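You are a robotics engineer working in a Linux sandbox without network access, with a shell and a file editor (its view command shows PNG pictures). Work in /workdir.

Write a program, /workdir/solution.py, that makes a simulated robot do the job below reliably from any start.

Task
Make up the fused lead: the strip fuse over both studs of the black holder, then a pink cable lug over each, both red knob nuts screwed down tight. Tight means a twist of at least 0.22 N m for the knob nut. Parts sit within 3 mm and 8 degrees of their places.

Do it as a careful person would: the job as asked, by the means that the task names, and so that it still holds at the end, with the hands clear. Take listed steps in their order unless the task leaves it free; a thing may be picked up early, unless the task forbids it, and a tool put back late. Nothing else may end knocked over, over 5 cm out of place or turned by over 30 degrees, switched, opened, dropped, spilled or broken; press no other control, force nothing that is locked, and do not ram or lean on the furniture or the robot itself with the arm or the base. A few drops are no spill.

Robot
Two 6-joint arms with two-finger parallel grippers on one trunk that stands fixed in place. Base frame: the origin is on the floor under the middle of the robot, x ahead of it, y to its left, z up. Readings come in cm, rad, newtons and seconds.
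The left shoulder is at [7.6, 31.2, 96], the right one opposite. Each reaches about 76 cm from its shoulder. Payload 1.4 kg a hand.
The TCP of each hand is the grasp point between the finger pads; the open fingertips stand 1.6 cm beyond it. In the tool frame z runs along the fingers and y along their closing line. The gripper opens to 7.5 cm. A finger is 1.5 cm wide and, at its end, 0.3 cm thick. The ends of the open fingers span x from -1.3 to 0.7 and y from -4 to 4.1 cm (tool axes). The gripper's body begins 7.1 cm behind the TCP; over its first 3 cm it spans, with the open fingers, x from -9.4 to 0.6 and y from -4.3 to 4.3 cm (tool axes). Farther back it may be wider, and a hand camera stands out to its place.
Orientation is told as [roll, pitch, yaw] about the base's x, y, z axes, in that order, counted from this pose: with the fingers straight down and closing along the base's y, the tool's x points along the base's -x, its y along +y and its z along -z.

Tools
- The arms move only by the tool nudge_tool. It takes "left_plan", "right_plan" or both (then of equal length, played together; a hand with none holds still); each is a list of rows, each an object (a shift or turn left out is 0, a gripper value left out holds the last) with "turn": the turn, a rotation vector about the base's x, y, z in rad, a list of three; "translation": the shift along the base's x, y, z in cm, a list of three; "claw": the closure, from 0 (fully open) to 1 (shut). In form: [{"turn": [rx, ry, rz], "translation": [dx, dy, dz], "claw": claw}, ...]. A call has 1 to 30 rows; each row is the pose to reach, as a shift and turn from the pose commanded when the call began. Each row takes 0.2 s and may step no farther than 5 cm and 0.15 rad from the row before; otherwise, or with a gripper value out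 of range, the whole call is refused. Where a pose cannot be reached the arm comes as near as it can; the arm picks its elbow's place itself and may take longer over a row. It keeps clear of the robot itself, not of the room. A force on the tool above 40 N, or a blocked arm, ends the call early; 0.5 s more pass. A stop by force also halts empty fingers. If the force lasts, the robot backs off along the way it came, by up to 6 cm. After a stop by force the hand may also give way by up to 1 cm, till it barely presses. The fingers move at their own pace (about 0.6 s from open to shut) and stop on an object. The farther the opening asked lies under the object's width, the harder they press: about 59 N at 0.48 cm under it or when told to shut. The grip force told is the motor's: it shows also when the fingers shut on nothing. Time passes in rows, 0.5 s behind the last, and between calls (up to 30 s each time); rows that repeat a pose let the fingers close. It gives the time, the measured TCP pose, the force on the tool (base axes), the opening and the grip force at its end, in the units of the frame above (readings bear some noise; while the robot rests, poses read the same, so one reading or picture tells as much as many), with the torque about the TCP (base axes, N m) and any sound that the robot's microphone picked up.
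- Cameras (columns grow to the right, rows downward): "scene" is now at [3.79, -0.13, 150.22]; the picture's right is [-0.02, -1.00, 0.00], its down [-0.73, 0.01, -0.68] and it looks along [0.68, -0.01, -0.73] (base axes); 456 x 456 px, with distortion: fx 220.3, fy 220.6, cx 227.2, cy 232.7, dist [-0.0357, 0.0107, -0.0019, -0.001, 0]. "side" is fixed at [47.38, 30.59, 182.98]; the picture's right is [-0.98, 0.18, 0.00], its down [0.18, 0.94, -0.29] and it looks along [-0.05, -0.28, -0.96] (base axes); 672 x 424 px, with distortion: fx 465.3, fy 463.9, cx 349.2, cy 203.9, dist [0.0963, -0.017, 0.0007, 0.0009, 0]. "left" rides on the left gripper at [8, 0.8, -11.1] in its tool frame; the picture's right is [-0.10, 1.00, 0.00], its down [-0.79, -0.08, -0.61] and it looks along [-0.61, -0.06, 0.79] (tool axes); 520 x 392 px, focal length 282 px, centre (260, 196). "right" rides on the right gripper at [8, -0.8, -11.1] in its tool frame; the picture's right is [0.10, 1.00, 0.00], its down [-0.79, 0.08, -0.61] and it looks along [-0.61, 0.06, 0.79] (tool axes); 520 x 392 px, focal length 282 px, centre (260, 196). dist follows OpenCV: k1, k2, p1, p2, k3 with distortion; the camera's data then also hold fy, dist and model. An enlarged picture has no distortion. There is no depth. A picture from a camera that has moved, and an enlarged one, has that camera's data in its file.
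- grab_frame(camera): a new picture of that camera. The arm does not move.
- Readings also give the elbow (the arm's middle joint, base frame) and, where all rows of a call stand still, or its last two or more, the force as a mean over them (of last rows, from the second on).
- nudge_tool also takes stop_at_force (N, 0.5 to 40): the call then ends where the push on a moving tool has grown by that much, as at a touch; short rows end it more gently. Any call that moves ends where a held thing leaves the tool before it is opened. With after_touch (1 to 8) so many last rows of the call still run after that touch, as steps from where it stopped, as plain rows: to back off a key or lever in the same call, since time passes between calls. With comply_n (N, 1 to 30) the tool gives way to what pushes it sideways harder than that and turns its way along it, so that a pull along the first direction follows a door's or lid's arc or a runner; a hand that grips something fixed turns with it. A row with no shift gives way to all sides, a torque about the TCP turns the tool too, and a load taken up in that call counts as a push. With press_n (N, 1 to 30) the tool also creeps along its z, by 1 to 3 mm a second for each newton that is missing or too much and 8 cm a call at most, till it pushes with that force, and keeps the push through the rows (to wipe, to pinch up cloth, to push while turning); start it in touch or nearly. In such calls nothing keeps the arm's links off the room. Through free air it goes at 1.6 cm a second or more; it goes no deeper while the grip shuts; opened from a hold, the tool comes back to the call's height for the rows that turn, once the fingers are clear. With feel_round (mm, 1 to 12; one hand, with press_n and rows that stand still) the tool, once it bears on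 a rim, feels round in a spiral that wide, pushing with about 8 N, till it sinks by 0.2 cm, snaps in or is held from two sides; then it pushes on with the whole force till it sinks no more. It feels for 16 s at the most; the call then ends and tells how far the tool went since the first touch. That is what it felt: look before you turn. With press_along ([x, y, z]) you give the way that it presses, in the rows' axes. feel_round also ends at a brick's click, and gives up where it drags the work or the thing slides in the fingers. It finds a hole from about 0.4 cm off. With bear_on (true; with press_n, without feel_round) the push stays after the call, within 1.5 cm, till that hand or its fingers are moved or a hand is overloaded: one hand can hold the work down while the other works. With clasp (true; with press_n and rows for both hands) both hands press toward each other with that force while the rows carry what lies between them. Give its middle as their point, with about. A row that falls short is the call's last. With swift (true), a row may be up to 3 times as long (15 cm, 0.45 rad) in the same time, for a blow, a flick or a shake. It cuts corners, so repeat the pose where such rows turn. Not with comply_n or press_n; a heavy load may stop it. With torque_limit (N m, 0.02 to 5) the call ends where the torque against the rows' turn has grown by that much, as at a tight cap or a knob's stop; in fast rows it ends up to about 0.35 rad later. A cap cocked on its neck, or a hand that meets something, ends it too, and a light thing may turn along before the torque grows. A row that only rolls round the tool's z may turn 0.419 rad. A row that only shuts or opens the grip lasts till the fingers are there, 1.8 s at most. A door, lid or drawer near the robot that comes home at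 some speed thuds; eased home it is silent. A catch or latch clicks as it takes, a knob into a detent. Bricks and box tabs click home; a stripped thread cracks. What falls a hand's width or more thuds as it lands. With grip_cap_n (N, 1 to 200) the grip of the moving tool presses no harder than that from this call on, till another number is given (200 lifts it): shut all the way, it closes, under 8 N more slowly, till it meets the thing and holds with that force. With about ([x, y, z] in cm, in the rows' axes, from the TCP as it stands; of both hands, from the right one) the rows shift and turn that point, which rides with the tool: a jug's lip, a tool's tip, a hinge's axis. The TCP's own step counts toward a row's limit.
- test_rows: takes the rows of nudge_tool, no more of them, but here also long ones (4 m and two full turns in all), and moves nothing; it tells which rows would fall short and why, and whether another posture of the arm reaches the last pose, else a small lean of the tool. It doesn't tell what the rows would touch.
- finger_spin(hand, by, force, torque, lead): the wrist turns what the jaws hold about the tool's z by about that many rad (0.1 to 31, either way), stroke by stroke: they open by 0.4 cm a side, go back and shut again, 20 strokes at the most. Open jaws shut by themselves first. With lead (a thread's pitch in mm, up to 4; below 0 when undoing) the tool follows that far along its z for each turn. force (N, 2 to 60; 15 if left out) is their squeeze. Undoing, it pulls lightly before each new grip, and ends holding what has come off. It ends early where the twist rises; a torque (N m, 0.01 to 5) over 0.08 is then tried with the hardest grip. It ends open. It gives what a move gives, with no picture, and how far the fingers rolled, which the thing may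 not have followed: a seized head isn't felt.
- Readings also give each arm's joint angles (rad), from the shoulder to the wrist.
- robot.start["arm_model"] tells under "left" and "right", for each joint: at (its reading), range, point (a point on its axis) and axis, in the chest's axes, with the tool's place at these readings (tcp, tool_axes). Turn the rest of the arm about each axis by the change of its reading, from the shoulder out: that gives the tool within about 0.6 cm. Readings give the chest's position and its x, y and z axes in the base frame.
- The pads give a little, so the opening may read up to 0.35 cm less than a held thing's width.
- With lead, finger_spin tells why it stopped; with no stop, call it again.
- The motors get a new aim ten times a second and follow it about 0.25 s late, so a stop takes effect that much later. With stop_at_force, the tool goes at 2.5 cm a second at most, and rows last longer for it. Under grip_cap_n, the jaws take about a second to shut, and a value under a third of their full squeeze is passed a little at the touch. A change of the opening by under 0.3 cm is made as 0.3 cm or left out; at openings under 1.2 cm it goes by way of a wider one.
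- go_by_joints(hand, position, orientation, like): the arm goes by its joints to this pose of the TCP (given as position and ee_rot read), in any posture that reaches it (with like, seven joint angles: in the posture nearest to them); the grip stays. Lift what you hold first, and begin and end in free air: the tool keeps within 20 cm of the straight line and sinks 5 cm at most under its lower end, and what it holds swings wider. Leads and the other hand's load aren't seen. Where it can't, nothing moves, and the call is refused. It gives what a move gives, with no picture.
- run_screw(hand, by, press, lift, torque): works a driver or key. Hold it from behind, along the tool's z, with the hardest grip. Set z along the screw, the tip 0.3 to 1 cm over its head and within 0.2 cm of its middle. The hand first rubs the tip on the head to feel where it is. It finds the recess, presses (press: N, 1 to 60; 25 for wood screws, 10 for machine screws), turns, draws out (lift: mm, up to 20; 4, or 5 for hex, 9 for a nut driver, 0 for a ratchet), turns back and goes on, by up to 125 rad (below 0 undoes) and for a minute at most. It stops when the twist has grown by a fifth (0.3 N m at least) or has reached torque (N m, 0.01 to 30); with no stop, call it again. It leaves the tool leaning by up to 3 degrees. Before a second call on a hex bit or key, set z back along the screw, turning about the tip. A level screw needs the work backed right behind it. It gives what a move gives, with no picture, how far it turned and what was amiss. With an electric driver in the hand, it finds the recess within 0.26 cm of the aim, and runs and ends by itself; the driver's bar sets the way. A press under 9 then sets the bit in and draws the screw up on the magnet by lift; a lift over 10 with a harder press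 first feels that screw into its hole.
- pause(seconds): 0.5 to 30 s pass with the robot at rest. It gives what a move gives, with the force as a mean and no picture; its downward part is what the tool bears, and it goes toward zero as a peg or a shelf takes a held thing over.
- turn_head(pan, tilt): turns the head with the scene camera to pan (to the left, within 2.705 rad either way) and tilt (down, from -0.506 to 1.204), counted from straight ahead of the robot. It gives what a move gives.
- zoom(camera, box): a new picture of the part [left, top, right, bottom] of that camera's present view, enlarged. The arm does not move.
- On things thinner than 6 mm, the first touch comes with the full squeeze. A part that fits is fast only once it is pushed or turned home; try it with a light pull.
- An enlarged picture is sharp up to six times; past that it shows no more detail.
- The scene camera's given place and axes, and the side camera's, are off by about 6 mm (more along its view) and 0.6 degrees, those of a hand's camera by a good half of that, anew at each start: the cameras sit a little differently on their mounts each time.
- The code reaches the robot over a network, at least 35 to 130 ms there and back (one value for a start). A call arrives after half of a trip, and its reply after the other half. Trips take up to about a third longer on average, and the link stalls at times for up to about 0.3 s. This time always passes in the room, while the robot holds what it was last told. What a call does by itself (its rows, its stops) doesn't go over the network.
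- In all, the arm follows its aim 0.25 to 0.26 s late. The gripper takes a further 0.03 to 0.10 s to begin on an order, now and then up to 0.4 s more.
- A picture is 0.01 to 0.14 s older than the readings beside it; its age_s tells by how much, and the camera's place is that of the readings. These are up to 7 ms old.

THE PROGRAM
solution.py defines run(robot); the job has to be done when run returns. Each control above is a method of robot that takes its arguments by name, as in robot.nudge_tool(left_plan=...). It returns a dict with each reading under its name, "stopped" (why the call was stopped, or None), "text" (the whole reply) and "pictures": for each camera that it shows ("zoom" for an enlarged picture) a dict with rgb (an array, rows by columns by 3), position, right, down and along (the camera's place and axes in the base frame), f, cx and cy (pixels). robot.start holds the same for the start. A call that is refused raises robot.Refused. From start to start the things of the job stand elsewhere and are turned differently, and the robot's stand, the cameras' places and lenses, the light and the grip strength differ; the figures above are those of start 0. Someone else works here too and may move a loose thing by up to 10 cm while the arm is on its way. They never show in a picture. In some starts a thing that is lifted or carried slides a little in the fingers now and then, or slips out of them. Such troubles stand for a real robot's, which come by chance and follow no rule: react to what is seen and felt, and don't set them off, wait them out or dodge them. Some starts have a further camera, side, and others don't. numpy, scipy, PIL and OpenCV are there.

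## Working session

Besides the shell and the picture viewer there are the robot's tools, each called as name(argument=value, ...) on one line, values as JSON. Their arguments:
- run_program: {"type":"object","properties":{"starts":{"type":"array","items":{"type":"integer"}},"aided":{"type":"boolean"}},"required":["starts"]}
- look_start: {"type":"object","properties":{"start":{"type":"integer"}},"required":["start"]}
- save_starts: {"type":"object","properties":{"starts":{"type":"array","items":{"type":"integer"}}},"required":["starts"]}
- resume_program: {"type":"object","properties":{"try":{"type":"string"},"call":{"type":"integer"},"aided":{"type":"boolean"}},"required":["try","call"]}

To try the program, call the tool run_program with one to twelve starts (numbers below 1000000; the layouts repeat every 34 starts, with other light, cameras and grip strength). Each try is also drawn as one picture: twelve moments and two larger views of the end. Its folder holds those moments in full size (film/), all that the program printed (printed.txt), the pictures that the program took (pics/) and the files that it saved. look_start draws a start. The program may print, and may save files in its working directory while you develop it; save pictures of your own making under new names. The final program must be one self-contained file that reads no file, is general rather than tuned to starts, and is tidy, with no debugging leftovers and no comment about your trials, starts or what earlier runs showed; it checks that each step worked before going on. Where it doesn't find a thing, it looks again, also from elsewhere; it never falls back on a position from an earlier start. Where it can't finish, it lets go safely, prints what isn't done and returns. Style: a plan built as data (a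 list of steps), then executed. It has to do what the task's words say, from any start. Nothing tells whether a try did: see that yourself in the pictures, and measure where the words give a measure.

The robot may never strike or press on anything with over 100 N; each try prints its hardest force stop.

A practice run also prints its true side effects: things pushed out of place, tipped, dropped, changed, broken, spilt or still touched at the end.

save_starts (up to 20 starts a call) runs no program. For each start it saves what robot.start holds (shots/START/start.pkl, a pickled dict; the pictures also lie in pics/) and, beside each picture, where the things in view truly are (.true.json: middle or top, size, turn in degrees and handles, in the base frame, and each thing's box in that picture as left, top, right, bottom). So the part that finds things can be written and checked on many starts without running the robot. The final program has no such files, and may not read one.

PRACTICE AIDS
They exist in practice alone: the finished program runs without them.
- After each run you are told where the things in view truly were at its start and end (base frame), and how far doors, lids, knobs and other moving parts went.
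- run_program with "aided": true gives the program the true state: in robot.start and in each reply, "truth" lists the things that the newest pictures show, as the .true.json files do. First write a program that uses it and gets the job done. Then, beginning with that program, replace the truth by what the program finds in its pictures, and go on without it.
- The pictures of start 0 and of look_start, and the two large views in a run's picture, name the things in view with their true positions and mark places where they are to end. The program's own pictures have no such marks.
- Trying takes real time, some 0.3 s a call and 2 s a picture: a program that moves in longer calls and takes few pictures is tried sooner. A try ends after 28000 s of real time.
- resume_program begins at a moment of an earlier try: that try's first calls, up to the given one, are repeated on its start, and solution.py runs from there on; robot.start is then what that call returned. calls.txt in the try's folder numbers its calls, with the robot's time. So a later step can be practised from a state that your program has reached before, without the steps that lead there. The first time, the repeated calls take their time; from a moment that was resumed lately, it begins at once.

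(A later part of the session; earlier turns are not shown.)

View /workdir/runs/026_start73/film.png

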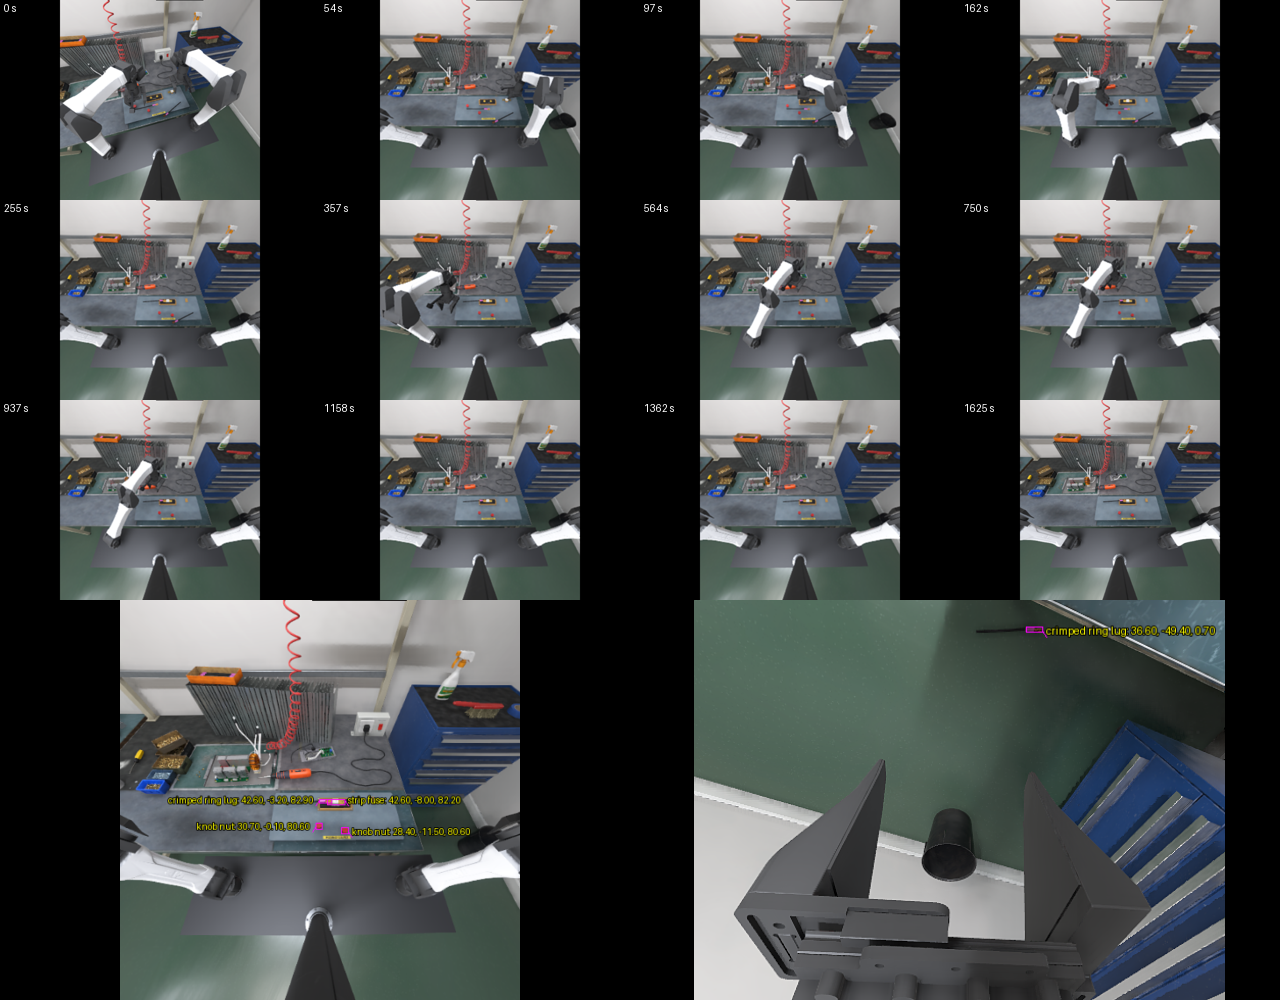

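```bash
cd /workdir && cat src/34_ground.py src/36_kinds.py src/50_planning.py
```

```text
# ---------------------------------------------------------------- heights of the workplace

BENCH_TOP, PALLET_TOP = 78.0, 79.4
PALLET = (-18.0, 7.0, -30.0, 30.0)       # the sides of the pallet, in the holder's frame
FUSE_REST = (0.9, 3.1, -21.3, -16.7)
WORK_AREA = (-30.0, 14.0, -50.0, 50.0)   # the tools of the bench lie behind it
PLATE_EDGE, PLATE_SPAN = 15.1, (83.5, 85.3)    # of the plate that the arms stand on
ROBOT_PLATE = Shape().block(prism(rectangle(-20, PLATE_EDGE + 1, -45, 45), *PLATE_SPAN))


class Ground:
    """The height of the highest thing over each cell of the grid."""

    def __init__(self, z=None):
        self.z = np.full(Grid.SIZE, BENCH_TOP, np.float32) if z is None else z.copy()

    def add(self, points):
        cells = np.stack(Grid.index(points)[::-1], -1).astype(np.int32)
        inside = cv2.fillConvexPoly(np.zeros(Grid.SIZE, np.uint8), cv2.convexHull(cells), 1) > 0
        self.z[inside] = np.maximum(self.z[inside], points[:, 2].max())

    def add_shape(self, shape, T):
        for block in shape.blocks:
            self.add(apply(T, block.points))

    def with_parts(self, parts):
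        ground = Ground(self.z)
        section = at_height(circle(CABLE_RADIUS + 0.2, n=8), CABLE_RADIUS)
        for part in parts:
            ground.add_shape(part.kind.shape, part.pose)
            for a, b in zip(part.cable, part.cable[1:]):
                ground.add(np.r_[a + section, b + section])
        return ground

    def widened(self, margin):
        width = 2 * round(margin / Grid.CELL) + 1
        return Ground(cv2.dilate(self.z, cv2.getStructuringElement(cv2.MORPH_ELLIPSE, (width, width))))

    def height(self, points):
        return self.z[Grid.index(points)]

    def meet(self, view, pixel, rise):
        """The point at a pixel that lies so far above its support."""
        for level in PALLET_TOP + np.array([2.15, FRAME[2], 0]):
            point = view.on_level(pixel, level + rise)
            if self.height(point) > level - 0.05:
                return point
        return view.on_level(pixel, BENCH_TOP + rise)


def fixture(holder):
    """The pallet and what is fixed on it."""
    ground = Ground()
    ground.add(apply(holder, at_height(rectangle(*PALLET), 0)))
    ground.add(apply(holder, at_height(rectangle(*FUSE_REST), FRAME[2])))
    ground.add_shape(HOLDER, holder)
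    return ground


def within(points, holder, sides):
    x, y, _ = np.moveaxis(apply(inv(holder), points), -1, 0)
    return (sides[0] < x) & (x < sides[1]) & (sides[2] < y) & (y < sides[3])


# ---------------------------------------------------------------- the kinds of part, and how each is gripped

def turns(axis, degrees):
    return [rot(a * DEG * axis) for a in degrees]


def products(outer, inner):
    return [A @ B for A in outer for B in inner]


def grips(point, closing, approach, pitches, depth, shrink=0.0):
    """Tool poses, pitched about the closing line, whose fingertips reach so deep past a point."""
    found = []
    for R, pitch in zip(turns(closing, pitches), pitches):
        way = R @ approach
        past = depth - shrink * abs(math.sin(pitch * DEG))
        found.append(pose(np.c_[np.cross(closing, way), closing, way], point + (past - FINGER_TIP) * way))
    return found


@dataclass(eq=False)
class Kind:
    name: str
    sides: tuple        # its seats: 1 is the left stud, -1 the right one, 0 both
    shape: Shape
    cue: int
    thickness: float    # how much of its colour makes a spot worth a closer look
    core: np.ndarray    # the middle of the coloured body
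    radius: float       # how far the part reaches from there
    order: int          # its symmetry about z
    postures: list      # how it may lie
    falls: list         # how it may be let go, and how it then comes to lie
    widths: tuple       # the least and the most that the jaws read on it
    grips: list         # tool poses in its frame, each with the cost of fitting the part from it

    def __post_init__(self):
        self.spins = np.array([pose(R) for R in turns(Z, np.arange(self.order) * 360 / self.order)])
        self.tools = np.array([tool for tools, _ in self.grips for tool in tools])
        self.fit_costs = np.array([cost for tools, cost in self.grips for _ in tools])
        self.body = next(block.points for block in self.shape.blocks if block.cue == self.cue)
        self.opening = self.widths[1] + 1.0

    def differ(self, A, B):
        """Whether two poses are more than small variants of each other."""
        spin = abs(wrap(heading((A[:3, :3].T @ B[:3, :3])[:, 0]), 2 * math.pi / self.order))
        return angle_between(A[:3, 2], B[:3, 2]) > 0.4 or spin > 0.25


def falls(axis, pairs):
    return [turns(axis, pair) for pair in pairs]


NEVER = math.inf
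PITCHES = range(-40, 31, 10)
FUSE_CORE, LUG_CORE, NUT_CORE = np.array([(0, 0, 0.6), (3.1, 0, SLEEVE_Z), (0, 0, 1.78)])

FUSES = Kind(
    "fuse", (0,), FUSE, LIGHT, 0.55, FUSE_CORE, 4.4, 2,
    postures=products(turns(Z, range(0, 360, 12)), turns(Y, (0, 90, 180))),
    falls=falls(Y, [(0, 0), (40, 0), (90, 90), (130, 90)]), widths=(1.0, 3.0),
    grips=[(grips(FUSE_CORE, Y, -Z, PITCHES, 0.25, 0.5), 0.0), (grips(FUSE_CORE, X, -Z, PITCHES, 0.4, 0.4), 0.6),
           (grips(FUSE_CORE, X, Z, PITCHES, 0.3, 0.4), NEVER)]
    + [(grips(FUSE_CORE - 0.07 * Z, side * Z, X, PITCHES, 0.4, 0.4), NEVER) for side in (1, -1)])

LUGS = Kind(
    "lug", (1, -1), LUG, PINK, 0.3, LUG_CORE, 4.2, 1,
    postures=products(turns(Z, range(0, 360, 12)), turns(X, (0, 35, -35, 70, -70, 110, -110, 140, -140, 180))),
    falls=falls(X, [(0, 0), (25, 0), (-25, 0), (65, 65), (-65, -65), (100, 100), (-100, -100)]), widths=(0.95, 1.45),
    grips=[(grips(LUG_CORE, side * R[:, 1], -R[:, 2], PITCHES, 0.42, 0.3), cost)
           for R in turns(X, range(0, 360, 12)) for side, cost in ((1, 0.0), (-1, 8.0))])

NUTS = Kind(
    "nut", (1, -1), NUT, RED, 0.3, NUT_CORE, 2.0, 6,
    postures=products(turns(Z, (0, 20, 40)), turns(X, (0, 180)))
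    + products(turns(Z, range(0, 360, 15)), turns(X, (63, 90))),
    falls=falls(X, [(0, 0), (12, 0), (90, 90), (102, 90)]), widths=(2.2, 3.0),
    grips=[(grips(NUT_CORE, R[:, 1], -Z, [pitch], 0.45), cost if abs(pitch) < 40 else NEVER)
           for R, cost in zip(turns(Z, (0, 30)), (0.0, 0.5)) for pitch in range(-180, 180, 9)])

KINDS = (FUSES, LUGS, NUTS)


# ---------------------------------------------------------------- choosing grips

def hand_points(closed, opened):
    """Points on the fingers' ends, and on the rest of the hand, in the tool frame."""
    def outline(gap, sections, count):
        rings = np.array([finger_rings(side, gap)[i] for side in (-1, 1) for i in sections])
        return np.linspace(rings[:, [0, 3]], rings[:, [1, 2]], count).reshape(-1, 3)

    def lattice(*spans):
        return np.array(list(itertools.product(*(np.linspace(*span) for span in spans))))

    ends = np.concatenate([outline(closed, [0], 2), outline(opened, [0], 2), outline(opened, [1, 2], 3)])
    rest = np.concatenate([outline(opened, [3, 4], 4), lattice((-9.4, 0.6, 5), (-5.5, 5.5, 5), (-7.1, -7.1, 1)),
                           lattice((-9.4, 0.6, 2), (-5.5, 5.5, 2), (-18, -11, 2)),
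                           lattice((6.5, 9.5, 2), (-2.2, 2.2, 3), (-12.6, -9.6, 2))])
    return ends, rest


def spread(tools, points):
    return points @ tools[..., :3, :3].swapaxes(-1, -2) + tools[..., None, :3, 3]


class Obstacles:
    """What a hand must keep off, and what it had better keep off."""

    MARGIN = 0.6    # over the ground, for all of the hand but the fingers' ends

    def __init__(self, fixed, loose):
        self.fixed, self.loose = fixed, fixed.with_parts(loose)
        self.layers = [(fixed.widened(0.25), fixed.widened(1.25)), (self.loose.widened(0.25), self.loose.widened(1.25)),
                       (self.loose.widened(0.75), self.loose.widened(2.5))]

    def overlaps(self, tools, hand):
        """How deep each tool pose is in fixed things, in loose things, and in their surroundings."""
        ends, rest = (spread(tools, points) for points in hand)
        at_ends, at_rest = Grid.index(ends), Grid.index(rest)
        return [np.maximum((fine.z[at_ends] - ends[..., 2]).max(-1),
                           (coarse.z[at_rest] + self.MARGIN - rest[..., 2]).max(-1)).clip(0)
                for fine, coarse in self.layers]


def off_robot(arm, tools, hand):
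    """How much room the hand has to spare to the robot's plate and to its arm's base, in place and on the way there."""
    spare, near = np.full(len(tools), 9.0), tools[:, 0, 3] - arm.offset[0] < PLATE_EDGE + 20
    points = np.concatenate(hand)
    wanted = np.where(points[:, 2] > -6, 1.8, 1.1)
    for distance, low in ((0, PLATE_SPAN[0]), (2, PLATE_SPAN[0]), (4, 0)):
        x, y, z = np.moveaxis(spread(arm.as_read(arm.backed_off(tools[near], distance)), points), -1, 0)
        plate = np.hypot((x - PLATE_EDGE).clip(0), z - z.clip(low, PLATE_SPAN[1])) - wanted
        base = np.hypot(x - BASES[arm.hand][0], y - BASES[arm.hand][1]) - 7.5
        spare[near] = np.minimum(spare[near], np.minimum(plate, base).min(-1))
    return spare


def tool_costs(arms, tools, obstacles, hand, allowance=0.3):
    """The cost of each tool pose for each arm, and how far the pose has to be raised."""
    flat = tools.reshape(-1, 4, 4)
    costs, raises = np.full((len(arms), len(flat)), NEVER), np.zeros(len(flat))
    steep = np.flatnonzero(flat[:, 2, 2] < -math.cos(56 * DEG))
    for chosen in np.array_split(steep, 1 + len(steep) // 4000):
        some = flat[chosen]
        fixed, loose, close = obstacles.overlaps(some, hand)
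        cost = (1.2 * np.arccos(-some[:, 2, 2].clip(-1, 1)) ** 2 + 3 * some[:, 2, 1] ** 2 + 1.5 * fixed
                + (loose > fixed + 0.1) * (4 + loose) + 0.5 * (close > loose + 0.2))
        cost[fixed > allowance], raises[chosen] = NEVER, fixed
        for row, arm in zip(costs, arms):
            spare = np.minimum(room(arm.joints_for(some)), room(arm.joints_for(arm.backed_off(some, 3.5))))
            good = (spare > 0.05) & (cost < NEVER)
            clear = off_robot(arm, some[good], hand)
            row[chosen[good]] = (cost[good] + arm.misgivings(some[good]) + 0.04 / spare[good]
                                 + np.where(clear > 0, (1.5 - clear).clip(0), NEVER))
    return costs.reshape(len(arms), *tools.shape[:-2]), raises.reshape(tools.shape[:-2])


def grip_costs(arms, kind, poses, obstacles, allowance=0.3):
    """Costs by arm, pose of the part, its spin and the grip."""
    tools = np.array(poses)[:, None, None] @ (kind.spins[:, None] @ kind.tools)
    return tool_costs(arms, tools, obstacles, hand_points(kind.widths[1] - 0.4, kind.opening), allowance)


@dataclass
class Move:
    """One pick and one putting down."""
    part: Part
    arm: "Arm"
    grip: np.ndarray    # the tool's pose in the part's frame
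    goal: np.ndarray    # the part's pose when it is let go
    fits: bool          # whether that is its place on the holder
    cost: float         # of this move and those that have to follow


def resting_places(kind, obstacles, holder):
    """Free places on the front of the pallet: pairs of the pose when let go and the pose at rest."""
    clear = obstacles.loose.widened(1.5)
    outline = at_height(circle(1.5, n=8), 0) if kind is NUTS else np.r_[kind.shape.corners[::8], [kind.core]]
    if kind is LUGS:
        outline = np.r_[outline, np.arange(5, 22)[:, None] * X]
    places = []
    for R in turns(Z, range(0, 360, 30)):
        free = []
        for x, y in itertools.product((-8, -11, -14), range(-24, 25, 4)):
            at = apply(holder, (x, y, 0))
            points = at + (outline - kind.core) @ R.T
            if (clear.height(points).max() < PALLET_TOP + 0.1 and within(points, holder, (-19, -5.5, -36, 36)).all()
                    and obstacles.layers[2][1].height(at) < PALLET_TOP + 0.1):
                free.append((abs(at[0] - 36) + 0.3 * abs(abs(at[1]) - 12), at))
        kept = []
        for _, at in sorted(free, key=lambda place: place[0]):
            if len(kept) < 4 and all(norm(at - other) > 7 for other in kept):
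                kept.append(at)
        for at, pair in itertools.product(kept, kind.falls):
            places.append([pose(R @ P, at - (R @ P @ kind.core) * (1, 1, 0) - (kind.shape.corners @ P[2]).min() * Z)
                           for P in pair])
    return places


def plan_move(part, seats, arms, obstacles, at_seat, holder, may_fit=True):
    """The first move of the cheapest way to get a part onto one of its seats, by way of resting places if need be.

    seats are pairs of a pose and its cost; at_seat are the obstacles that will stand round them.
    """
    kind, regrip = part.kind, 2.0
    body = apply(part.pose, kind.body)
    lying = shift(np.clip((obstacles.fixed.height(body) - body[:, 2]).max(), 0, 1.4) * Z) @ part.pose
    now = np.minimum(grip_costs(arms, kind, [lying], obstacles)[0], 12 + grip_costs(arms, kind, [lying], obstacles, 1.5)[0])[:, 0]
    fitting = grip_costs(arms, kind, [shift(0.2 * Z) @ seat for seat, _ in seats], at_seat)[0]
    if kind is NUTS:    # the hand goes on to give it a sixth of a turn
        fitting = (fitting + np.roll(fitting, 1, 2)) / 2
    fitting = 2 * fitting + kind.fit_costs + np.array([cost for _, cost in seats])[:, None, None]
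    goals, ends, raises = [seat for seat, _ in seats], fitting, np.zeros(fitting.shape[1:])
    if not may_fit or (now.min(1) + fitting.min((1, 2))).min() > regrip + 0.5:
        places = resting_places(kind, obstacles, holder)
        if places:
            let_go, at_rest = zip(*places)
            putting, lifts = grip_costs(arms, kind, let_go, obstacles, 0.9)
            putting += np.array([0.6 * (A[2, 2] != B[2, 2]) + 0.3 * tilt_of(A) for A, B in places])[:, None, None]
            taking, onward = grip_costs(arms, kind, at_rest, obstacles)[0].min(2), fitting.min((1, 2))
            for _ in range(3):
                worth = (taking + onward[:, None]).min((0, 2)).clip(None, 40) + regrip
                onward = np.minimum(onward, (putting.min(2) + worth[:, None]).min(1))
            goals, raises = goals + list(let_go), np.concatenate([raises, lifts])
            ends = np.concatenate([fitting if may_fit else fitting + NEVER, putting + worth[:, None, None]], 1)
        elif not may_fit:
            return None
    total = now.min(1) + ends.min((1, 2))
    a, k = np.unravel_index(total.argmin(), total.shape)
    if total[a, k] == NEVER:
        return None
    spin = kind.spins[now[a, :, k].argmin()]
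    g, s = np.unravel_index(ends[a, :, :, k].argmin(), ends.shape[1:3])
    goal = shift(raises[g, s, k] * Z) @ goals[g] @ kind.spins[s] @ inv(spin)
    return Move(part, arms[a], spin @ kind.tools[k], goal, bool(g < len(seats)), float(total[a, k]))
```

```bash
cd /workdir && cat src/25_parts.py src/30_vision.py src/32_finding.py
```

```text
# ---------------------------------------------------------------- the things of the job

STUD_Y, STUD_RADIUS, STUD_TOP, PAD_TOP = 3.05, 0.386, 3.87, 2.25
FRAME = (3.41, 8.54, 0.77)           # half widths and height of the wooden frame round the holder
HOLE_RADIUS = 0.46
FUSE_TAB, FUSE_BODY = 0.136, (1.15, 1.39, -0.115, 1.17)
LUG_RING, LUG_TAB = 1.0, 0.25
SLEEVE_RADIUS, SLEEVE_SPAN, SLEEVE_Z = 0.66, (1.61, 4.57), 0.64
CABLE_RADIUS, CABLE_LENGTH = 0.46, 16.5
KNOB_RADIUS, KNOB_LOBE, KNOB_SPAN, BUSH_RADIUS = 1.31, 0.066, (1.16, 2.4), 0.787


def holder_shape():
    """Origin on the pallet between the studs, y along the holder."""
    shape = Shape()
    shape.solid(prism(rectangle(-FRAME[0], FRAME[0], -FRAME[1], FRAME[1]), 0, FRAME[2]), WARM, step=0.4)
    shape.edges(prism(rectangle(-2.22, 2.22, -7.3, 7.3), 0, FRAME[2]), hole=True, step=0.4, skip=(0,))
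    body = [at_height(rectangle(d - 2.25, 2.25 - d, d - 7.3, 7.3 - d), z)
            for d, z in ((0, 0), (0, 1.4), (0.225, 1.925), (0.75, 2.15))]
    shape.solid(body, DARK, creases=False, step=0.4)
    stud = [(STUD_RADIUS, PAD_TOP), (STUD_RADIUS, STUD_TOP - 0.14), (STUD_RADIUS - 0.14, STUD_TOP)]
    for side in (-1, 1):
        shape.solid(lathe([(1.094, 2.15), (1.094, PAD_TOP)], 0, side * STUD_Y), WARM, creases=False)
        shape.solid(lathe(stud, 0, side * STUD_Y, 24), WARM, creases=False, skip=(0,))
        shape.solid(prism(rectangle(-1.3, 1.3, *sorted([side * 4.73, side * 7.25])), 2.15, 2.44),
                    DARK, creases=False, step=0.4, skip=(0,))
    return shape


def fuse_shape():
    """Origin in the middle of the strip's underside, y along the strip."""
    shape, holes = Shape(), [(0, side * STUD_Y, HOLE_RADIUS) for side in (-1, 1)]
    shape.solid(prism(rectangle(-1.09, 1.09, -4.2, 4.2, 0.53), 0, FUSE_TAB), WARM, holes, creases=False)
    for x, y, radius in holes:
        shape.edges(prism(circle(radius, x, y, 24), 0, FUSE_TAB), WARM, hole=True, creases=False)
    wide, long, low, high = FUSE_BODY
    body = [at_height(rectangle(d - wide, wide - d, d - long, long - d), z)
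            for d, z in ((0, low), (0, high - 0.1), (0.1, high))]
    return shape.solid(body, LIGHT, creases=False)


def along_lug(profile, n=32):
    return lathe(profile, n=n)[..., [2, 0, 1]] + SLEEVE_Z * Z


def lug_shape():
    """Origin in the middle of the ring's underside, x toward the cable."""
    shape, (start, end), neck = Shape(), SLEEVE_SPAN, 0.65
    opening = math.asin(neck / LUG_RING)
    arc = np.linspace(opening, 2 * math.pi - opening, 28)
    outline = np.r_[LUG_RING * np.c_[np.cos(arc), np.sin(arc)], [(start + 0.1, -neck), (start + 0.1, neck)]]
    shape.edges(prism(outline, 0, LUG_TAB), WARM, creases=False)
    shape.edges(prism(circle(HOLE_RADIUS, n=24), 0, LUG_TAB), WARM, hole=True, creases=False)
    shape.block(prism(circle(LUG_RING), 0, LUG_TAB), WARM, [(0, 0, HOLE_RADIUS)])
    shape.block(prism(rectangle(0.6, start + 0.1, -neck, neck), 0, LUG_TAB), WARM)
    sleeve = [(0.5, start), (SLEEVE_RADIUS, start + 0.36), (SLEEVE_RADIUS, end - 0.36), (0.5, end)]
    shape.solid(along_lug(sleeve), PINK, creases=False)
    return shape.block(along_lug([(CABLE_RADIUS, end), (CABLE_RADIUS, end + 3)], 12))


def nut_shape():
    """Origin in the middle of the bush's underside, x toward a lobe of the knob."""
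    shape, (low, high) = Shape(), KNOB_SPAN
    outline = circle(1, n=60) * (KNOB_RADIUS + KNOB_LOBE * np.cos(np.arange(60) * math.pi / 5))[:, None]
    shape.edges(prism(outline, low, high), RED).block(prism(outline[::5] * 0.99, low, high), RED)
    shape.solid(lathe([(BUSH_RADIUS - 0.06, 0), (BUSH_RADIUS, 0.06), (BUSH_RADIUS, low)]),
                WARM, creases=False, skip=(2,))
    shape.edges(prism(circle(0.425, n=24), 0, low), hole=True, skip=(1,))
    return shape.edges(prism(circle(0.625, n=24), high - 0.3, high), hole=True, skip=(0,))


FINGER_FRONT, FINGER_TIP = 0.56, 1.64
FINGER_SECTIONS = (    # z, back edge, inner face, outer face
    (FINGER_TIP, -0.5, 0, 0.277), (0.4, -1.69, 0, 0.5), (-1.09, -2.99, 0.08, 0.766),
    (-3.0, -5.09, 0.276, 1.566), (-4.9, -9.0, 0.6, 2.4))


def finger_rings(side, gap):
    return [at_height(rectangle(back, FINGER_FRONT, *sorted(side * (gap / 2 + np.array(faces)))), z)
            for z, back, *faces in FINGER_SECTIONS]


def fingers_shape(gap):
    """Both fingers in the tool frame; only their ends give edges."""
    shape = Shape()
    for side in (-1, 1):
        rings = finger_rings(side, gap)
        shape.edges(rings[:4], DARK, creases=False, step=0.25, skip=(1, 2, 3))
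        for pair in zip(rings, rings[1:]):
            shape.block(pair)
    return shape.block(prism(rectangle(-9.4, FINGER_FRONT, -5.5, 5.5), -10, -7.1))


HOLDER, FUSE, LUG, NUT = holder_shape(), fuse_shape(), lug_shape(), nut_shape()


# ---------------------------------------------------------------- fitting shapes to pictures

def band(value, low, high, soft):
    return np.clip(np.minimum(value - low, high - value) / soft + 0.5, 0, 1)


def tints(rgb):
    """For each cue, how surely each pixel has that colour."""
    hue, vivid, bright = cv2.split(cv2.cvtColor(rgb, cv2.COLOR_RGB2HSV))
    hue, bright = wrap(hue, 360), bright / float(np.clip(np.percentile(bright, 80), 0.05, 0.66))
    lit, light = band(bright, 0.18, 99, 0.1), band(vivid, -1, 0.3, 0.06) * band(bright, 1.22, 99, 0.3)
    red = np.maximum(band(hue, -20, 11, 4) * band(vivid, 0.42, 2, 0.1), band(hue, -15, 5, 4) * band(vivid, 0.21, 2, 0.08))
    return {RED: red * lit,
            PINK: band(hue, -85, -22, 6) * band(vivid, 0.27, 2, 0.08) * lit,
            WARM: np.maximum(band(hue, 13, 60, 4) * band(vivid, 0.27, 2, 0.08) * lit, 0.7 * light),
            DARK: band(bright, -1, 0.55, 0.5) * band(vivid, -1, 0.5, 0.1),
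            LIGHT: light * band(vivid, -1, 0.2, 0.06)}


class View:
    """A picture without distortion, and the pose of its camera."""

    def __init__(self, picture, camera):
        self.camera = camera
        self.f, self.middle = picture["f"], np.array([picture["cx"], picture["cy"]]) - 0.5
        self.rgb = np.asarray(picture["rgb"], np.uint8)
        self.size = np.array(self.rgb.shape[1::-1])
        smooth = cv2.GaussianBlur(self.rgb.astype(np.float32) / 255, (0, 0), 0.8)
        self.lab, self.tints = cv2.cvtColor(smooth, cv2.COLOR_RGB2Lab), tints(smooth)
        self.cover = []    # (shape, pose) of what may hide other things

    @property
    def eye(self):
        return self.camera[:3, 3]

    def project(self, points):
        local = (np.asarray(points, float) - self.eye) @ self.camera[:3, :3]
        return self.middle + self.f * local[..., :2] / np.maximum(local[..., 2:], 0.1)

    def ray(self, pixels):
        flat = (np.asarray(pixels, float) - self.middle) / self.f
        return unit(np.concatenate([flat, np.ones_like(flat[..., :1])], -1) @ self.camera[:3, :3].T)

    def on_level(self, pixels, z):
        ray = self.ray(pixels)
        return self.eye + ray * ((z - self.eye[2]) / np.minimum(ray[..., 2:], -0.02))

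    def scale(self, point):
        """Pixels for each cm at a point."""
        return self.f / max(1.0, (point - self.eye) @ self.camera[:3, 2])

    def inside(self, pixels, border=3):
        return np.all((pixels > border) & (pixels < self.size - border), -1)

    def paint(self, shape, T, canvas, place=lambda pixels: pixels):
        """Fills the outline of each block with 1 + its cue, the nearest last."""
        solids = [(apply(T, block.points), block.cue) for block in shape.blocks]
        for points, cue in sorted(solids, key=lambda solid: -norm(solid[0].mean(0) - self.eye)):
            outline = np.clip(place(self.project(points)) * 16, -1e6, 1e6).astype(np.int32)
            cv2.fillConvexPoly(canvas, cv2.convexHull(outline), 1 + cue, shift=4)
        return canvas


def sample(image, pixels):
    return cv2.remap(image, pixels.astype(np.float32), None, cv2.INTER_LINEAR, borderMode=cv2.BORDER_REPLICATE)


# The change of L, a and b on going from the background into a surface.
CUES = np.array([(0, 0, 0), (0, 0.9, 0.4), (0, 0.9, -0.4), (0, 0.2, 1.0), (-0.7, 0, 0), (0.7, 0, 0)])


def contour(shape, T, view):
    """The samples that show: indices, points, pixels, outward normals, lengths in pixels, cues."""
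    s = shape.samples
    sight = apply(inv(T), view.eye) - s[:, :3]
    first, second = np.sum(sight * s[:, 6:9], 1) > 0, np.sum(sight * s[:, 9:12], 1) > 0
    rim = first != second
    index = np.flatnonzero(rim | (first & second & (s[:, 12] > 0)))
    points = apply(T, s[index, :3])
    shown = view.inside(view.project(points))
    for other, where in [(shape, T)] + view.cover:
        shown[shown] = ~other.hides(where, points[shown], view.eye)
    index, points = index[shown], points[shown]
    s, pixels = s[index], view.project(points)
    along = view.project(points + s[:, 3:6] @ T[:3, :3].T) - pixels
    normals = unit(along) @ np.array([[0, 1], [-1, 0]])
    out = view.project(points + 0.01 * (s[:, 6:9] + s[:, 9:12]) @ T[:3, :3].T) - pixels
    normals *= np.where(np.sum(out * normals, 1) < 0, -1, 1)[:, None]
    cues = np.where(rim[index], s[:, 13], ANY).astype(int)
    return index, points, pixels, normals, np.linalg.norm(along, axis=1), cues


def find_edges(view, pixels, normals, cues, spread):
    """For each sample the offset of the likeliest edge along its normal, and the trust in it."""
    step = max(0.5, spread / 4)
    offsets = np.arange(-12, 13) * step
    lab = sample(view.lab, pixels[:, None] + offsets[None, :, None] * normals[:, None])
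    change = (lab[:, :-2] - lab[:, 2:]) / min(1.0, step) ** 0.7
    any_change = np.linalg.norm(change * (0.6, 1, 1), axis=2)
    cued = np.sum(change * CUES[cues][:, None], 2).clip(0)
    trust_any = np.array([0.7, 0.15, 0.15, 0.6, 0.4, 0.6])[cues][:, None]
    strength = np.maximum(any_change * trust_any, cued)
    mid, before, after = strength[:, 1:-1], strength[:, :-2], strength[:, 2:]
    peak = (mid > before) & (mid >= after)
    where = offsets[2:-2] + step * np.where(peak, 0.5 * (after - before) / (2 * mid - before - after + 1e-6), 0)
    score = peak * mid ** 2 / (mid ** 2 + 16) * (mid / (mid + 15) + 0.5) / 1.2 * np.exp(-0.5 * (where / spread) ** 2)
    best = score.argmax(1)[:, None]
    return np.take_along_axis(where, best, 1)[:, 0], np.take_along_axis(score, best, 1)[:, 0]


@dataclass
class Fit:
    pose: np.ndarray
    match: float    # the share of the visible outline that lies on edges of the picture
    shown: float    # the length of the visible outline, cm


def fit_shape(shape, start, views, reach=0.4, play=(1, 1, 1, 0.3, 0.3, 0.3), prior=None):
    """Moves a shape till its edges lie on those of the pictures.

    reach is how far off the start may be; play says how far the shape is likely to be
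    shifted along and turned about the base's axes from the prior pose.
    """
    T, prior = start.copy(), start if prior is None else prior
    stiffness = 1 / np.square(play)
    spreads = [reach]
    while spreads[-1] * max(v.scale(T[:3, 3]) for v in views) > 1.5:
        spreads.append(spreads[-1] * 0.78)
    for spread in spreads + spreads[-1:] * 3:
        away = np.r_[T[:3, 3] - prior[:3, 3], rotvec(T[:3, :3] @ prior[:3, :3].T)]
        H, g, matched, shown = np.diag(stiffness), -stiffness * away, 0.0, 1e-6
        for view in views:
            _, points, pixels, normals, lengths, cues = contour(shape, T, view)
            if len(points) < 4:
                continue
            scale = view.scale(T[:3, 3])
            sigma = max(1.5, spread * scale)
            offsets, trust = find_edges(view, pixels, normals, cues, sigma)
            local = (points - view.eye) @ view.camera[:3, :3]
            push = np.c_[normals, -np.sum(normals * local[:, :2], 1) / local[:, 2]] * view.f / local[:, 2:]
            push = push @ view.camera[:3, :3].T
            J = np.c_[push, np.cross(points - T[:3, 3], push)]
            weight = trust * lengths / (3 * sigma ** 2)
            H, g = H + (J.T * weight) @ J, g + (J.T * weight) @ offsets
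            matched, shown = matched + trust @ lengths / scale, shown + lengths.sum() / scale
        step = np.linalg.solve(H, g)
        T = shift(step[:3]) @ turn(step[3:], T[:3, 3]) @ T
    return Fit(T, matched / shown, shown)


# ---------------------------------------------------------------- finding things by their colours

class Patch:
    """The part of a picture round a point, where poses are judged by the colours they would cover."""

    SCALE, SLACK = 10, 10    # pixels for each cm, and how many of them a guess may be off

    def __init__(self, view, point, radius):
        self.view, self.middle = view, view.project(point)
        self.half, self.step = int(radius * self.SCALE) + self.SLACK, view.scale(point) / self.SCALE
        span = np.arange(-self.half, self.half + 1) * self.step
        pixels = np.stack(np.meshgrid(span, span), -1) + self.middle
        hidden = self.blank()
        for shape, T in view.cover:
            view.paint(shape, T, hidden, self.place)
        self.open = ((hidden == 0) & view.inside(pixels, 0)).astype(np.float32)
        self.tints = {cue: sample(tint, pixels) * self.open for cue, tint in view.tints.items()}

    def blank(self):
        return np.zeros((2 * self.half + 1,) * 2, np.uint8)

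    def place(self, pixels):
        return (pixels - self.middle) / self.step + self.half

    def slide(self, kind, T):
        """The pose shifted on its level to where its colours fit best, and their gain there."""
        painted = self.view.paint(kind.shape, T, self.blank(), self.place)
        inner = painted[self.SLACK:-self.SLACK, self.SLACK:-self.SLACK]
        gain = sum(cv2.matchTemplate(2 * self.tints[cue] - self.open, (inner == 1 + cue).astype(np.float32), cv2.TM_CCORR)
                   for cue in (kind.cue, WARM))
        _, best, _, at = cv2.minMaxLoc(gain)
        core = apply(T, kind.core)
        moved = self.view.on_level(self.view.project(core) + (np.array(at) - self.SLACK) * self.step, core[2])
        return best, shift(moved - core) @ T

    def overlap(self, kind, T):
        """From 0 to 1: how well the colours round a pose are those of the thing and end where it ends."""
        painted = self.view.paint(kind.shape, T, self.blank(), self.place)
        near = cv2.dilate(painted, cv2.getStructuringElement(cv2.MORPH_ELLIPSE, (13, 13))) > 0
        both, either = 0.0, 0.5 * self.SCALE ** 2
        for cue, spill in ((kind.cue, 1.0), (WARM, 0.4)):
            inside = painted == 1 + cue
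            both += self.tints[cue][inside].sum()
            either += self.open[inside].sum() + spill * self.tints[cue][near & (painted == 0)].sum()
        return float(both / either)


@dataclass
class Part:
    kind: "Kind"
    pose: np.ndarray
    trust: float = 1.0
    cable: np.ndarray = field(default_factory=lambda: np.zeros((0, 3)))

    @property
    def core(self):
        return apply(self.pose, self.kind.core)

    @property
    def points(self):
        return np.concatenate([apply(self.pose, self.kind.shape.corners), self.cable])


def spots(kind, view, scale):
    """The pixels at which the colour of a kind of part is thickest."""
    thick = cv2.GaussianBlur(view.tints[kind.cue], (0, 0), 0.5 * scale)
    width = 2 * int(1.6 * scale) + 1
    peaks = (thick == cv2.dilate(thick, np.ones((width, width), np.uint8))) & (thick > kind.thickness)
    return list(cv2.connectedComponentsWithStats(peaks.astype(np.uint8))[3][1:])


def best_fit(kind, patch, starts, play, reach=0.25):
    """The part that fits best from these starts, each of which comes with a bonus."""
    parts = []
    for bonus, T in starts:
        fit = fit_shape(kind.shape, T, [patch.view], reach, play)
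        parts.append(Part(kind, fit.pose, bonus + 0.7 * patch.overlap(kind, fit.pose) + 0.5 * fit.match))
    return max(parts, key=lambda part: part.trust)


def identify(kind, view, pixel, ground, guesses=(), finalists=4):
    """The part that best explains the picture at a pixel, lying on the ground or like one of the guesses."""
    lying = []
    for R in kind.postures:
        rise = (R @ kind.core)[2] - (kind.shape.corners @ R[2]).min()
        lying.append(pose(R, ground.meet(view, pixel, rise) - R @ kind.core))
    patch, starts = Patch(view, apply(lying[0], kind.core), kind.radius + 0.7), []
    for T in guesses:
        core = apply(T, kind.core)
        if norm(view.project(core) - pixel) < 2.5 * view.scale(core):
            starts.append((0.03, patch.slide(kind, shift(view.on_level(pixel, core[2]) - core) @ T)[1]))
    wanted = len(starts) + finalists
    for _, T in sorted((patch.slide(kind, T) for T in lying), key=lambda found: -found[0]):
        if len(starts) < wanted and all(kind.differ(T, other) for _, other in starts):
            starts.append((0.02 * (tilt_of(T) < 0.1), T))
    return best_fit(kind, patch, starts, (0.5, 0.5, 0.25, 0.12, 0.12, 0.2))


def find_holder(view, guess, doubt):
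    """Fits the holder to a picture in which it may lie so many cm from the guess."""
    count, scale = round(doubt / 0.6), view.scale(guess[:3, 3])
    starts = []
    for steps in itertools.product(range(-count, count + 1), repeat=2):
        T = shift(view.camera[:3, :2] @ steps * 0.6) @ guess
        _, _, pixels, normals, lengths, cues = contour(HOLDER, T, view)
        if len(pixels) > 10:
            starts.append((find_edges(view, pixels, normals, cues, 0.3 * scale)[1] @ lengths / lengths.sum(), T))
    starts = [T for _, T in sorted(starts, key=lambda start: -start[0])[:4]]
    play = np.array([1, 1, 1, 0.06, 0.06, 0.06]) * np.clip(doubt, 0.5, 1)
    fits = [fit_shape(HOLDER, T, [view], min(doubt, 0.5), play, guess) for T in starts]
    return max(fits, key=lambda fit: fit.match, default=Fit(guess, 0.0, 0.0))


class Grid:
    """Square cells over the bench; rows go along x and columns along y."""

    CELL, CORNER, SIZE = 0.25, np.array([0.0, -70.0]), np.array([360, 560])

    @classmethod
    def index(cls, points):
        cells = np.rint((np.asarray(points)[..., :2] - cls.CORNER) / cls.CELL).astype(int)
        return cells[..., 0].clip(0, cls.SIZE[0] - 1), cells[..., 1].clip(0, cls.SIZE[1] - 1)

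    @classmethod
    def centres(cls, z):
        cells = np.moveaxis(np.indices(cls.SIZE), 0, -1) * cls.CELL + cls.CORNER
        return np.concatenate([cells, np.full((*cls.SIZE, 1), z)], -1)


def from_above(views, cue, z):
    """One colour of the pictures, laid on the grid at a height."""
    total, count = 0.0, 1e-6
    for view in views:
        pixels = view.project(Grid.centres(z))
        total, count = total + sample(view.tints[cue], pixels) * view.inside(pixels), count + view.inside(pixels)
    return (total / count).astype(np.float32)


def holder_guesses(views):
    """Poses at which a wooden frame lies round a black body, the likeliest first."""
    warm, dark = from_above(views, WARM, PALLET_TOP + FRAME[2]), from_above(views, DARK, PALLET_TOP + 2)
    cells = np.moveaxis(np.mgrid[-44:45, -44:45], 0, -1) * Grid.CELL
    found = []
    for yaw in np.arange(-90, 90, 5) * DEG:
        x, y = np.moveaxis(np.abs(cells @ rot(yaw * Z)[:2, :2]), -1, 0)
        body, frame, rim = ((x < 2.2) & (y < 7.3), (x < FRAME[0]) & (y < FRAME[1]), (x < 4.6) & (y < 9.8))
        share = lambda area: (area / area.sum()).astype(np.float32)
        gain = (cv2.filter2D(warm, -1, share(frame & ~body) - share(rim & ~frame))
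                + cv2.filter2D(dark, -1, share(body) - share(rim & ~frame)))
        _, best, _, (column, row) = cv2.minMaxLoc(gain)
        found.append((best, pose(rot(yaw * Z), (*(Grid.CORNER + Grid.CELL * np.array([row, column])), PALLET_TOP))))
    return [T for _, T in sorted(found, key=lambda guess: -guess[0])[:2]]


def trace_cable(lug, dark, ground):
    """Follows the dark line that leaves a lug's sleeve; a point for each cm, draped over the ground."""
    ridge = cv2.GaussianBlur(dark, (0, 0), 1.2) - 0.8 * cv2.GaussianBlur(dark, (0, 0), 5)
    start, bends = apply(lug, (SLEEVE_SPAN[1], 0, SLEEVE_Z)), np.array([0, 0.06, -0.06, 0.2, -0.2, 0.45, -0.45])
    paths, ways, gains = start[None, None, :2], np.array([heading(lug[:3, 0])]), np.zeros(1)
    for _ in range(int(CABLE_LENGTH)):
        ways = (ways[:, None] + bends).ravel()
        paths = np.repeat(paths, len(bends), 0)
        ends = paths[:, -1] + np.c_[np.cos(ways), np.sin(ways)]
        gains = (gains[:, None] - 0.15 * np.abs(bends) - 1.2 * bends ** 2).ravel() + ridge[Grid.index(ends)]
        kept = np.argsort(-gains)[:300]
        paths, ways, gains = np.concatenate([paths, ends[:, None]], 1)[kept], ways[kept], gains[kept]
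    under = np.r_[start[2], ground.height(paths[0, 1:]) + CABLE_RADIUS]
    steps = np.arange(len(under))
    return np.c_[paths[0], (under - 0.3 * np.abs(steps[:, None] - steps)).max(1)]
```

```bash
cd /workdir && L=$(grep -n -m1 "does not go over" runs/026_start74/log.txt | cut -d: -f1); sed -n "$((L-78)),$((L+3))p" runs/026_start74/log.txt | grep -v "settle ->" | cut -c1-165 | sed 's/  */ /g'
```

```text
 159 277 find_holder -> d056 m0.71 shown41 d[-0.09 0.1 0.09] [-0.01 -0.29 0.47]
 159 277 best_fit -> d057 lug [37.98 -5.25 82.31] y89 t9 tr0.91 ERR[ 0.11 0.19 -0.25] true y89 t8
 159 277 off_seat -> [0.15 0.52]
 159 277 truth F[37.6,-8.0,82.2]y-90t0 L[29.0,-21.4,80.3]y89t21 L[37.6,-3.2,82.9]y89t8 N[26.7,-7.6,80.6]y31t0 N[41.0,19.3,80.6]y150t0 H[37.5,-8.0,81.3]y-90t0
 159 277 check_seat -> [0.15 0.52]
 159 277 CKPT
 159 277 fit ['lug', -1]
 159 277 survey 
 163 284 best_fit -> d058 lug [ 29.02 -23.51 79.29] y89 t21 tr0.99 ERR[-0.05 0.08 -0.49] true y89 t21
 164 284 best_fit -> d059 lug [38.29 -5.39 81.8 ] y91 t8 tr0.83 ERR[ 0.4 0.02 -0.65] true y89 t8
 165 284 best_fit -> d060 nut [41.59 18.76 79.54] y27 t1 tr0.98 ERR[ 0.25 -0.16 0.14] true y150 t0
 166 284 best_fit -> d061 nut [26.94 -7.8 79.57] y30 t2 tr0.96 ERR[-0.1 0.16 0.17] true y31 t0
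 166 284 truth F[37.6,-8.0,82.2]y-90t0 L[29.0,-21.4,80.3]y89t21 L[37.6,-3.2,82.9]y89t8 N[26.7,-7.6,80.6]y31t0 N[41.0,19.3,80.6]y150t0
 166 284 survey -> loose ['lug', 'nut', 'nut'] seated [('fuse', 0), ('lug', 1)]
 166 284 next_move -> lug right from [ 29.47 -20.33 80.95] lean9 side8 x89body FIT [ 37.99 -14.53 83.62] lean12 side-12 x-91body c0.9
 166 284 approach lug right from [ 29.47 -20.33 80.95] lean9 side8 x89body FIT [ 37.99 -14.53 83.62] lean12 side-12 x-91body c0.9
 169 294 best_fit -> d062 lug [ 28.86 -23.46 79.19] y90 t22 tr1.02 ERR[-0.19 0.13 -0.62] true y89 t21
 169 294 approach -> True
 169 294 pick 
 174 302 best_fit -> d063 lug [ 28.85 -23.56 79.12] y89 t22 tr0.95 ERR[-0.19 0.03 -0.68] true y89 t21
 179 310 pick -> gap 1.18 f 54.2
 181 312 best_fit -> d064 lug [ 28.64 -24.14 82.57] y89 t25 tr0.94 ERR[-0.07 -0.05 -0.58] true y89 t24
 181 312 measure -> gap 1.18 slip [-0.06 -0. -0.09] [ 0.57 -0.12 0.41]
 181 312 put_on 
 182 319 line_up 
 187 326 find_holder -> d065 m0.69 shown44 d[-0.48 -0.01 -0.19] [1.52 1.56 0.06]
 187 326 best_fit -> d066 lug [ 38.17 -11.22 85.23] y-91 t2 tr0.91 ERR[-0.09 -0.11 -0.3 ] true y-90 t2
 187 326 measure -> gap 1.18 slip [-0.12 -0. -0.02] [0.6 0.18 0.2 ]
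 190 330 find_holder -> d067 m0.71 shown42 d[-0.03 0.05 0.04] [-0.01 -0.01 -0.06]
 190 330 best_fit -> d068 lug [ 37.78 -11.47 83.91] y-91 t1 tr0.90 ERR[-0.17 -0.07 -0.27] true y-90 t1
 190 330 measure -> gap 1.15 slip [-0.13 0.01 0.01] [0.95 0.91 0.03]
 190 330 off_seat -> [0.04 2.12]
 192 334 find_holder -> d069 m0.65 shown43 d[ 0.09 0.02 -0.11] [ 0.1 -0.17 0.04]
 192 334 best_fit -> d070 lug [ 38.05 -11.46 82.98] y-92 t4 tr0.86 ERR[-0.15 -0.1 -0.31] true y-92 t6
 192 334 measure -> gap 1.15 slip [-0.08 0.01 0.02] [ 1. 3.65 -0.72]
 192 334 off_seat -> [0.27 1.19]
 193 338 line_up 
 196 341 find_holder -> d071 m0.69 shown42 d[-0.11 -0.09 0.14] [ 0.05 0.4 -0.05]
 196 341 best_fit -> d072 lug [ 37.89 -11.37 84.85] y-91 t1 tr0.87 ERR[-0.15 -0.08 -0.33] true y-90 t2
 196 341 measure -> gap 1.15 slip [-0.09 0.01 0.02] [ 0.89 4.48 -0.81]
 201 348 find_holder -> d073 m0.72 shown41 d[-0.02 -0. -0. ] [0.36 0.1 0.02]
 201 348 best_fit -> d074 lug [ 37.75 -11.38 83.91] y-91 t0 tr0.89 ERR[-0.09 0.03 -0.25] true y-90 t1
 201 348 measure -> gap 1.15 slip [-0.11 0.02 0.05] [ 0.86 4.84 -0.71]
 201 348 off_seat -> [0.06 2.13]
 203 352 find_holder -> d075 m0.67 shown40 d[ 0.13 0.04 -0.11] [-0.32 -0.53 0.19]
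 203 352 best_fit -> d076 lug [ 38.03 -11.37 83. ] y-92 t3 tr0.85 ERR[-0.16 -0.1 -0.25] true y-91 t5
 203 352 measure -> gap 1.15 slip [-0.07 0.02 0.06] [ 1.32 6.97 -1.35]
 203 352 off_seat -> [0.26 1.22]
 204 355 line_up 
 207 359 find_holder -> d077 m0.71 shown41 d[-0.12 -0.14 0.13] [ 0.1 0.37 -0.18]
 207 359 best_fit -> d078 lug [ 37.88 -11.19 84.84] y-90 t1 tr0.87 ERR[-0.15 -0.1 -0.25] true y-90 t2
 207 359 measure -> gap 1.15 slip [-0.08 0.02 0.06] [ 0.95 7.87 -1.47]
 212 366 find_holder -> d079 m0.70 shown39 d[-0.05 0.1 0.03] [ 0.12 -0.04 0.1 ]
 212 366 best_fit -> d080 lug [ 37.83 -11.5 83.92] y-91 t0 tr0.88 ERR[-0.11 -0.1 -0.25] true y-91 t1
 212 366 measure -> gap 1.15 slip [-0.1 0.02 0.09] [ 1.02 8.16 -1.52]
 212 366 off_seat -> [0.09 2.13]
 215 370 find_holder -> d081 m0.68 shown40 d[ 0.01 -0.05 -0.03] [-0.31 -0.02 -0.04]
 215 370 best_fit -> d082 lug [ 37.74 -11.33 83.89] y-91 t1 tr0.88 ERR[-0.09 -0.04 -0.19] true y-90 t1
 215 370 measure -> gap 1.15 slip [-0.12 0.03 0.11] [ 1.39 8.2 -1.4 ]
 215 370 off_seat -> [0.1 2.1]
 218 373 find_holder -> d083 m0.69 shown38 d[ 0.01 0.04 -0. ] [-0.01 0.05 0.06]
 218 373 best_fit -> d084 lug [ 37.8 -11.47 83.94] y-91 t0 tr0.88 ERR[-0.16 -0.06 -0.22] true y-91 t1
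 218 373 measure -> gap 1.15 slip [-0.12 0.02 0.13] [ 1.49 8.32 -1.61]
 218 373 off_seat -> [0.04 2.16]
 220 377 find_holder -> d085 m0.66 shown38 d[ 0.07 0.06 -0.12] [-0.54 -0.39 -0.01]
 220 377 best_fit -> d086 lug [ 37.97 -11.63 82.88] y-92 t6 tr0.79 ERR[-0.13 -0.28 -0.36] true y-92 t8
 220 377 measure -> gap 1.15 slip [0.02 0.03 0.08] [ 1.45 12.98 -2.62]
 220 377 off_seat -> [0.28 1.09]
 221 381 TROUBLE in put_on : the lug does not go over the stud
 222 382 lay_down 
 226 394 release 
```

```bash
cd /workdir && python3 - <<'E'
import cv2,numpy as np
ims=[cv2.imread(f'runs/026_start74/{n}.jpg') for n in ('d067_holder','d068_lug','d069_holder','d070_lug')]
print(ims[0].shape)
ims=[cv2.resize(i,None,fx=1.25,fy=1.25,interpolation=cv2.INTER_CUBIC) for i in ims]
cv2.imwrite('/tmp/m.png',np.vstack([np.hstack(ims[:2]),np.hstack(ims[2:])]))
E
```

```text
(392, 520, 3)
```

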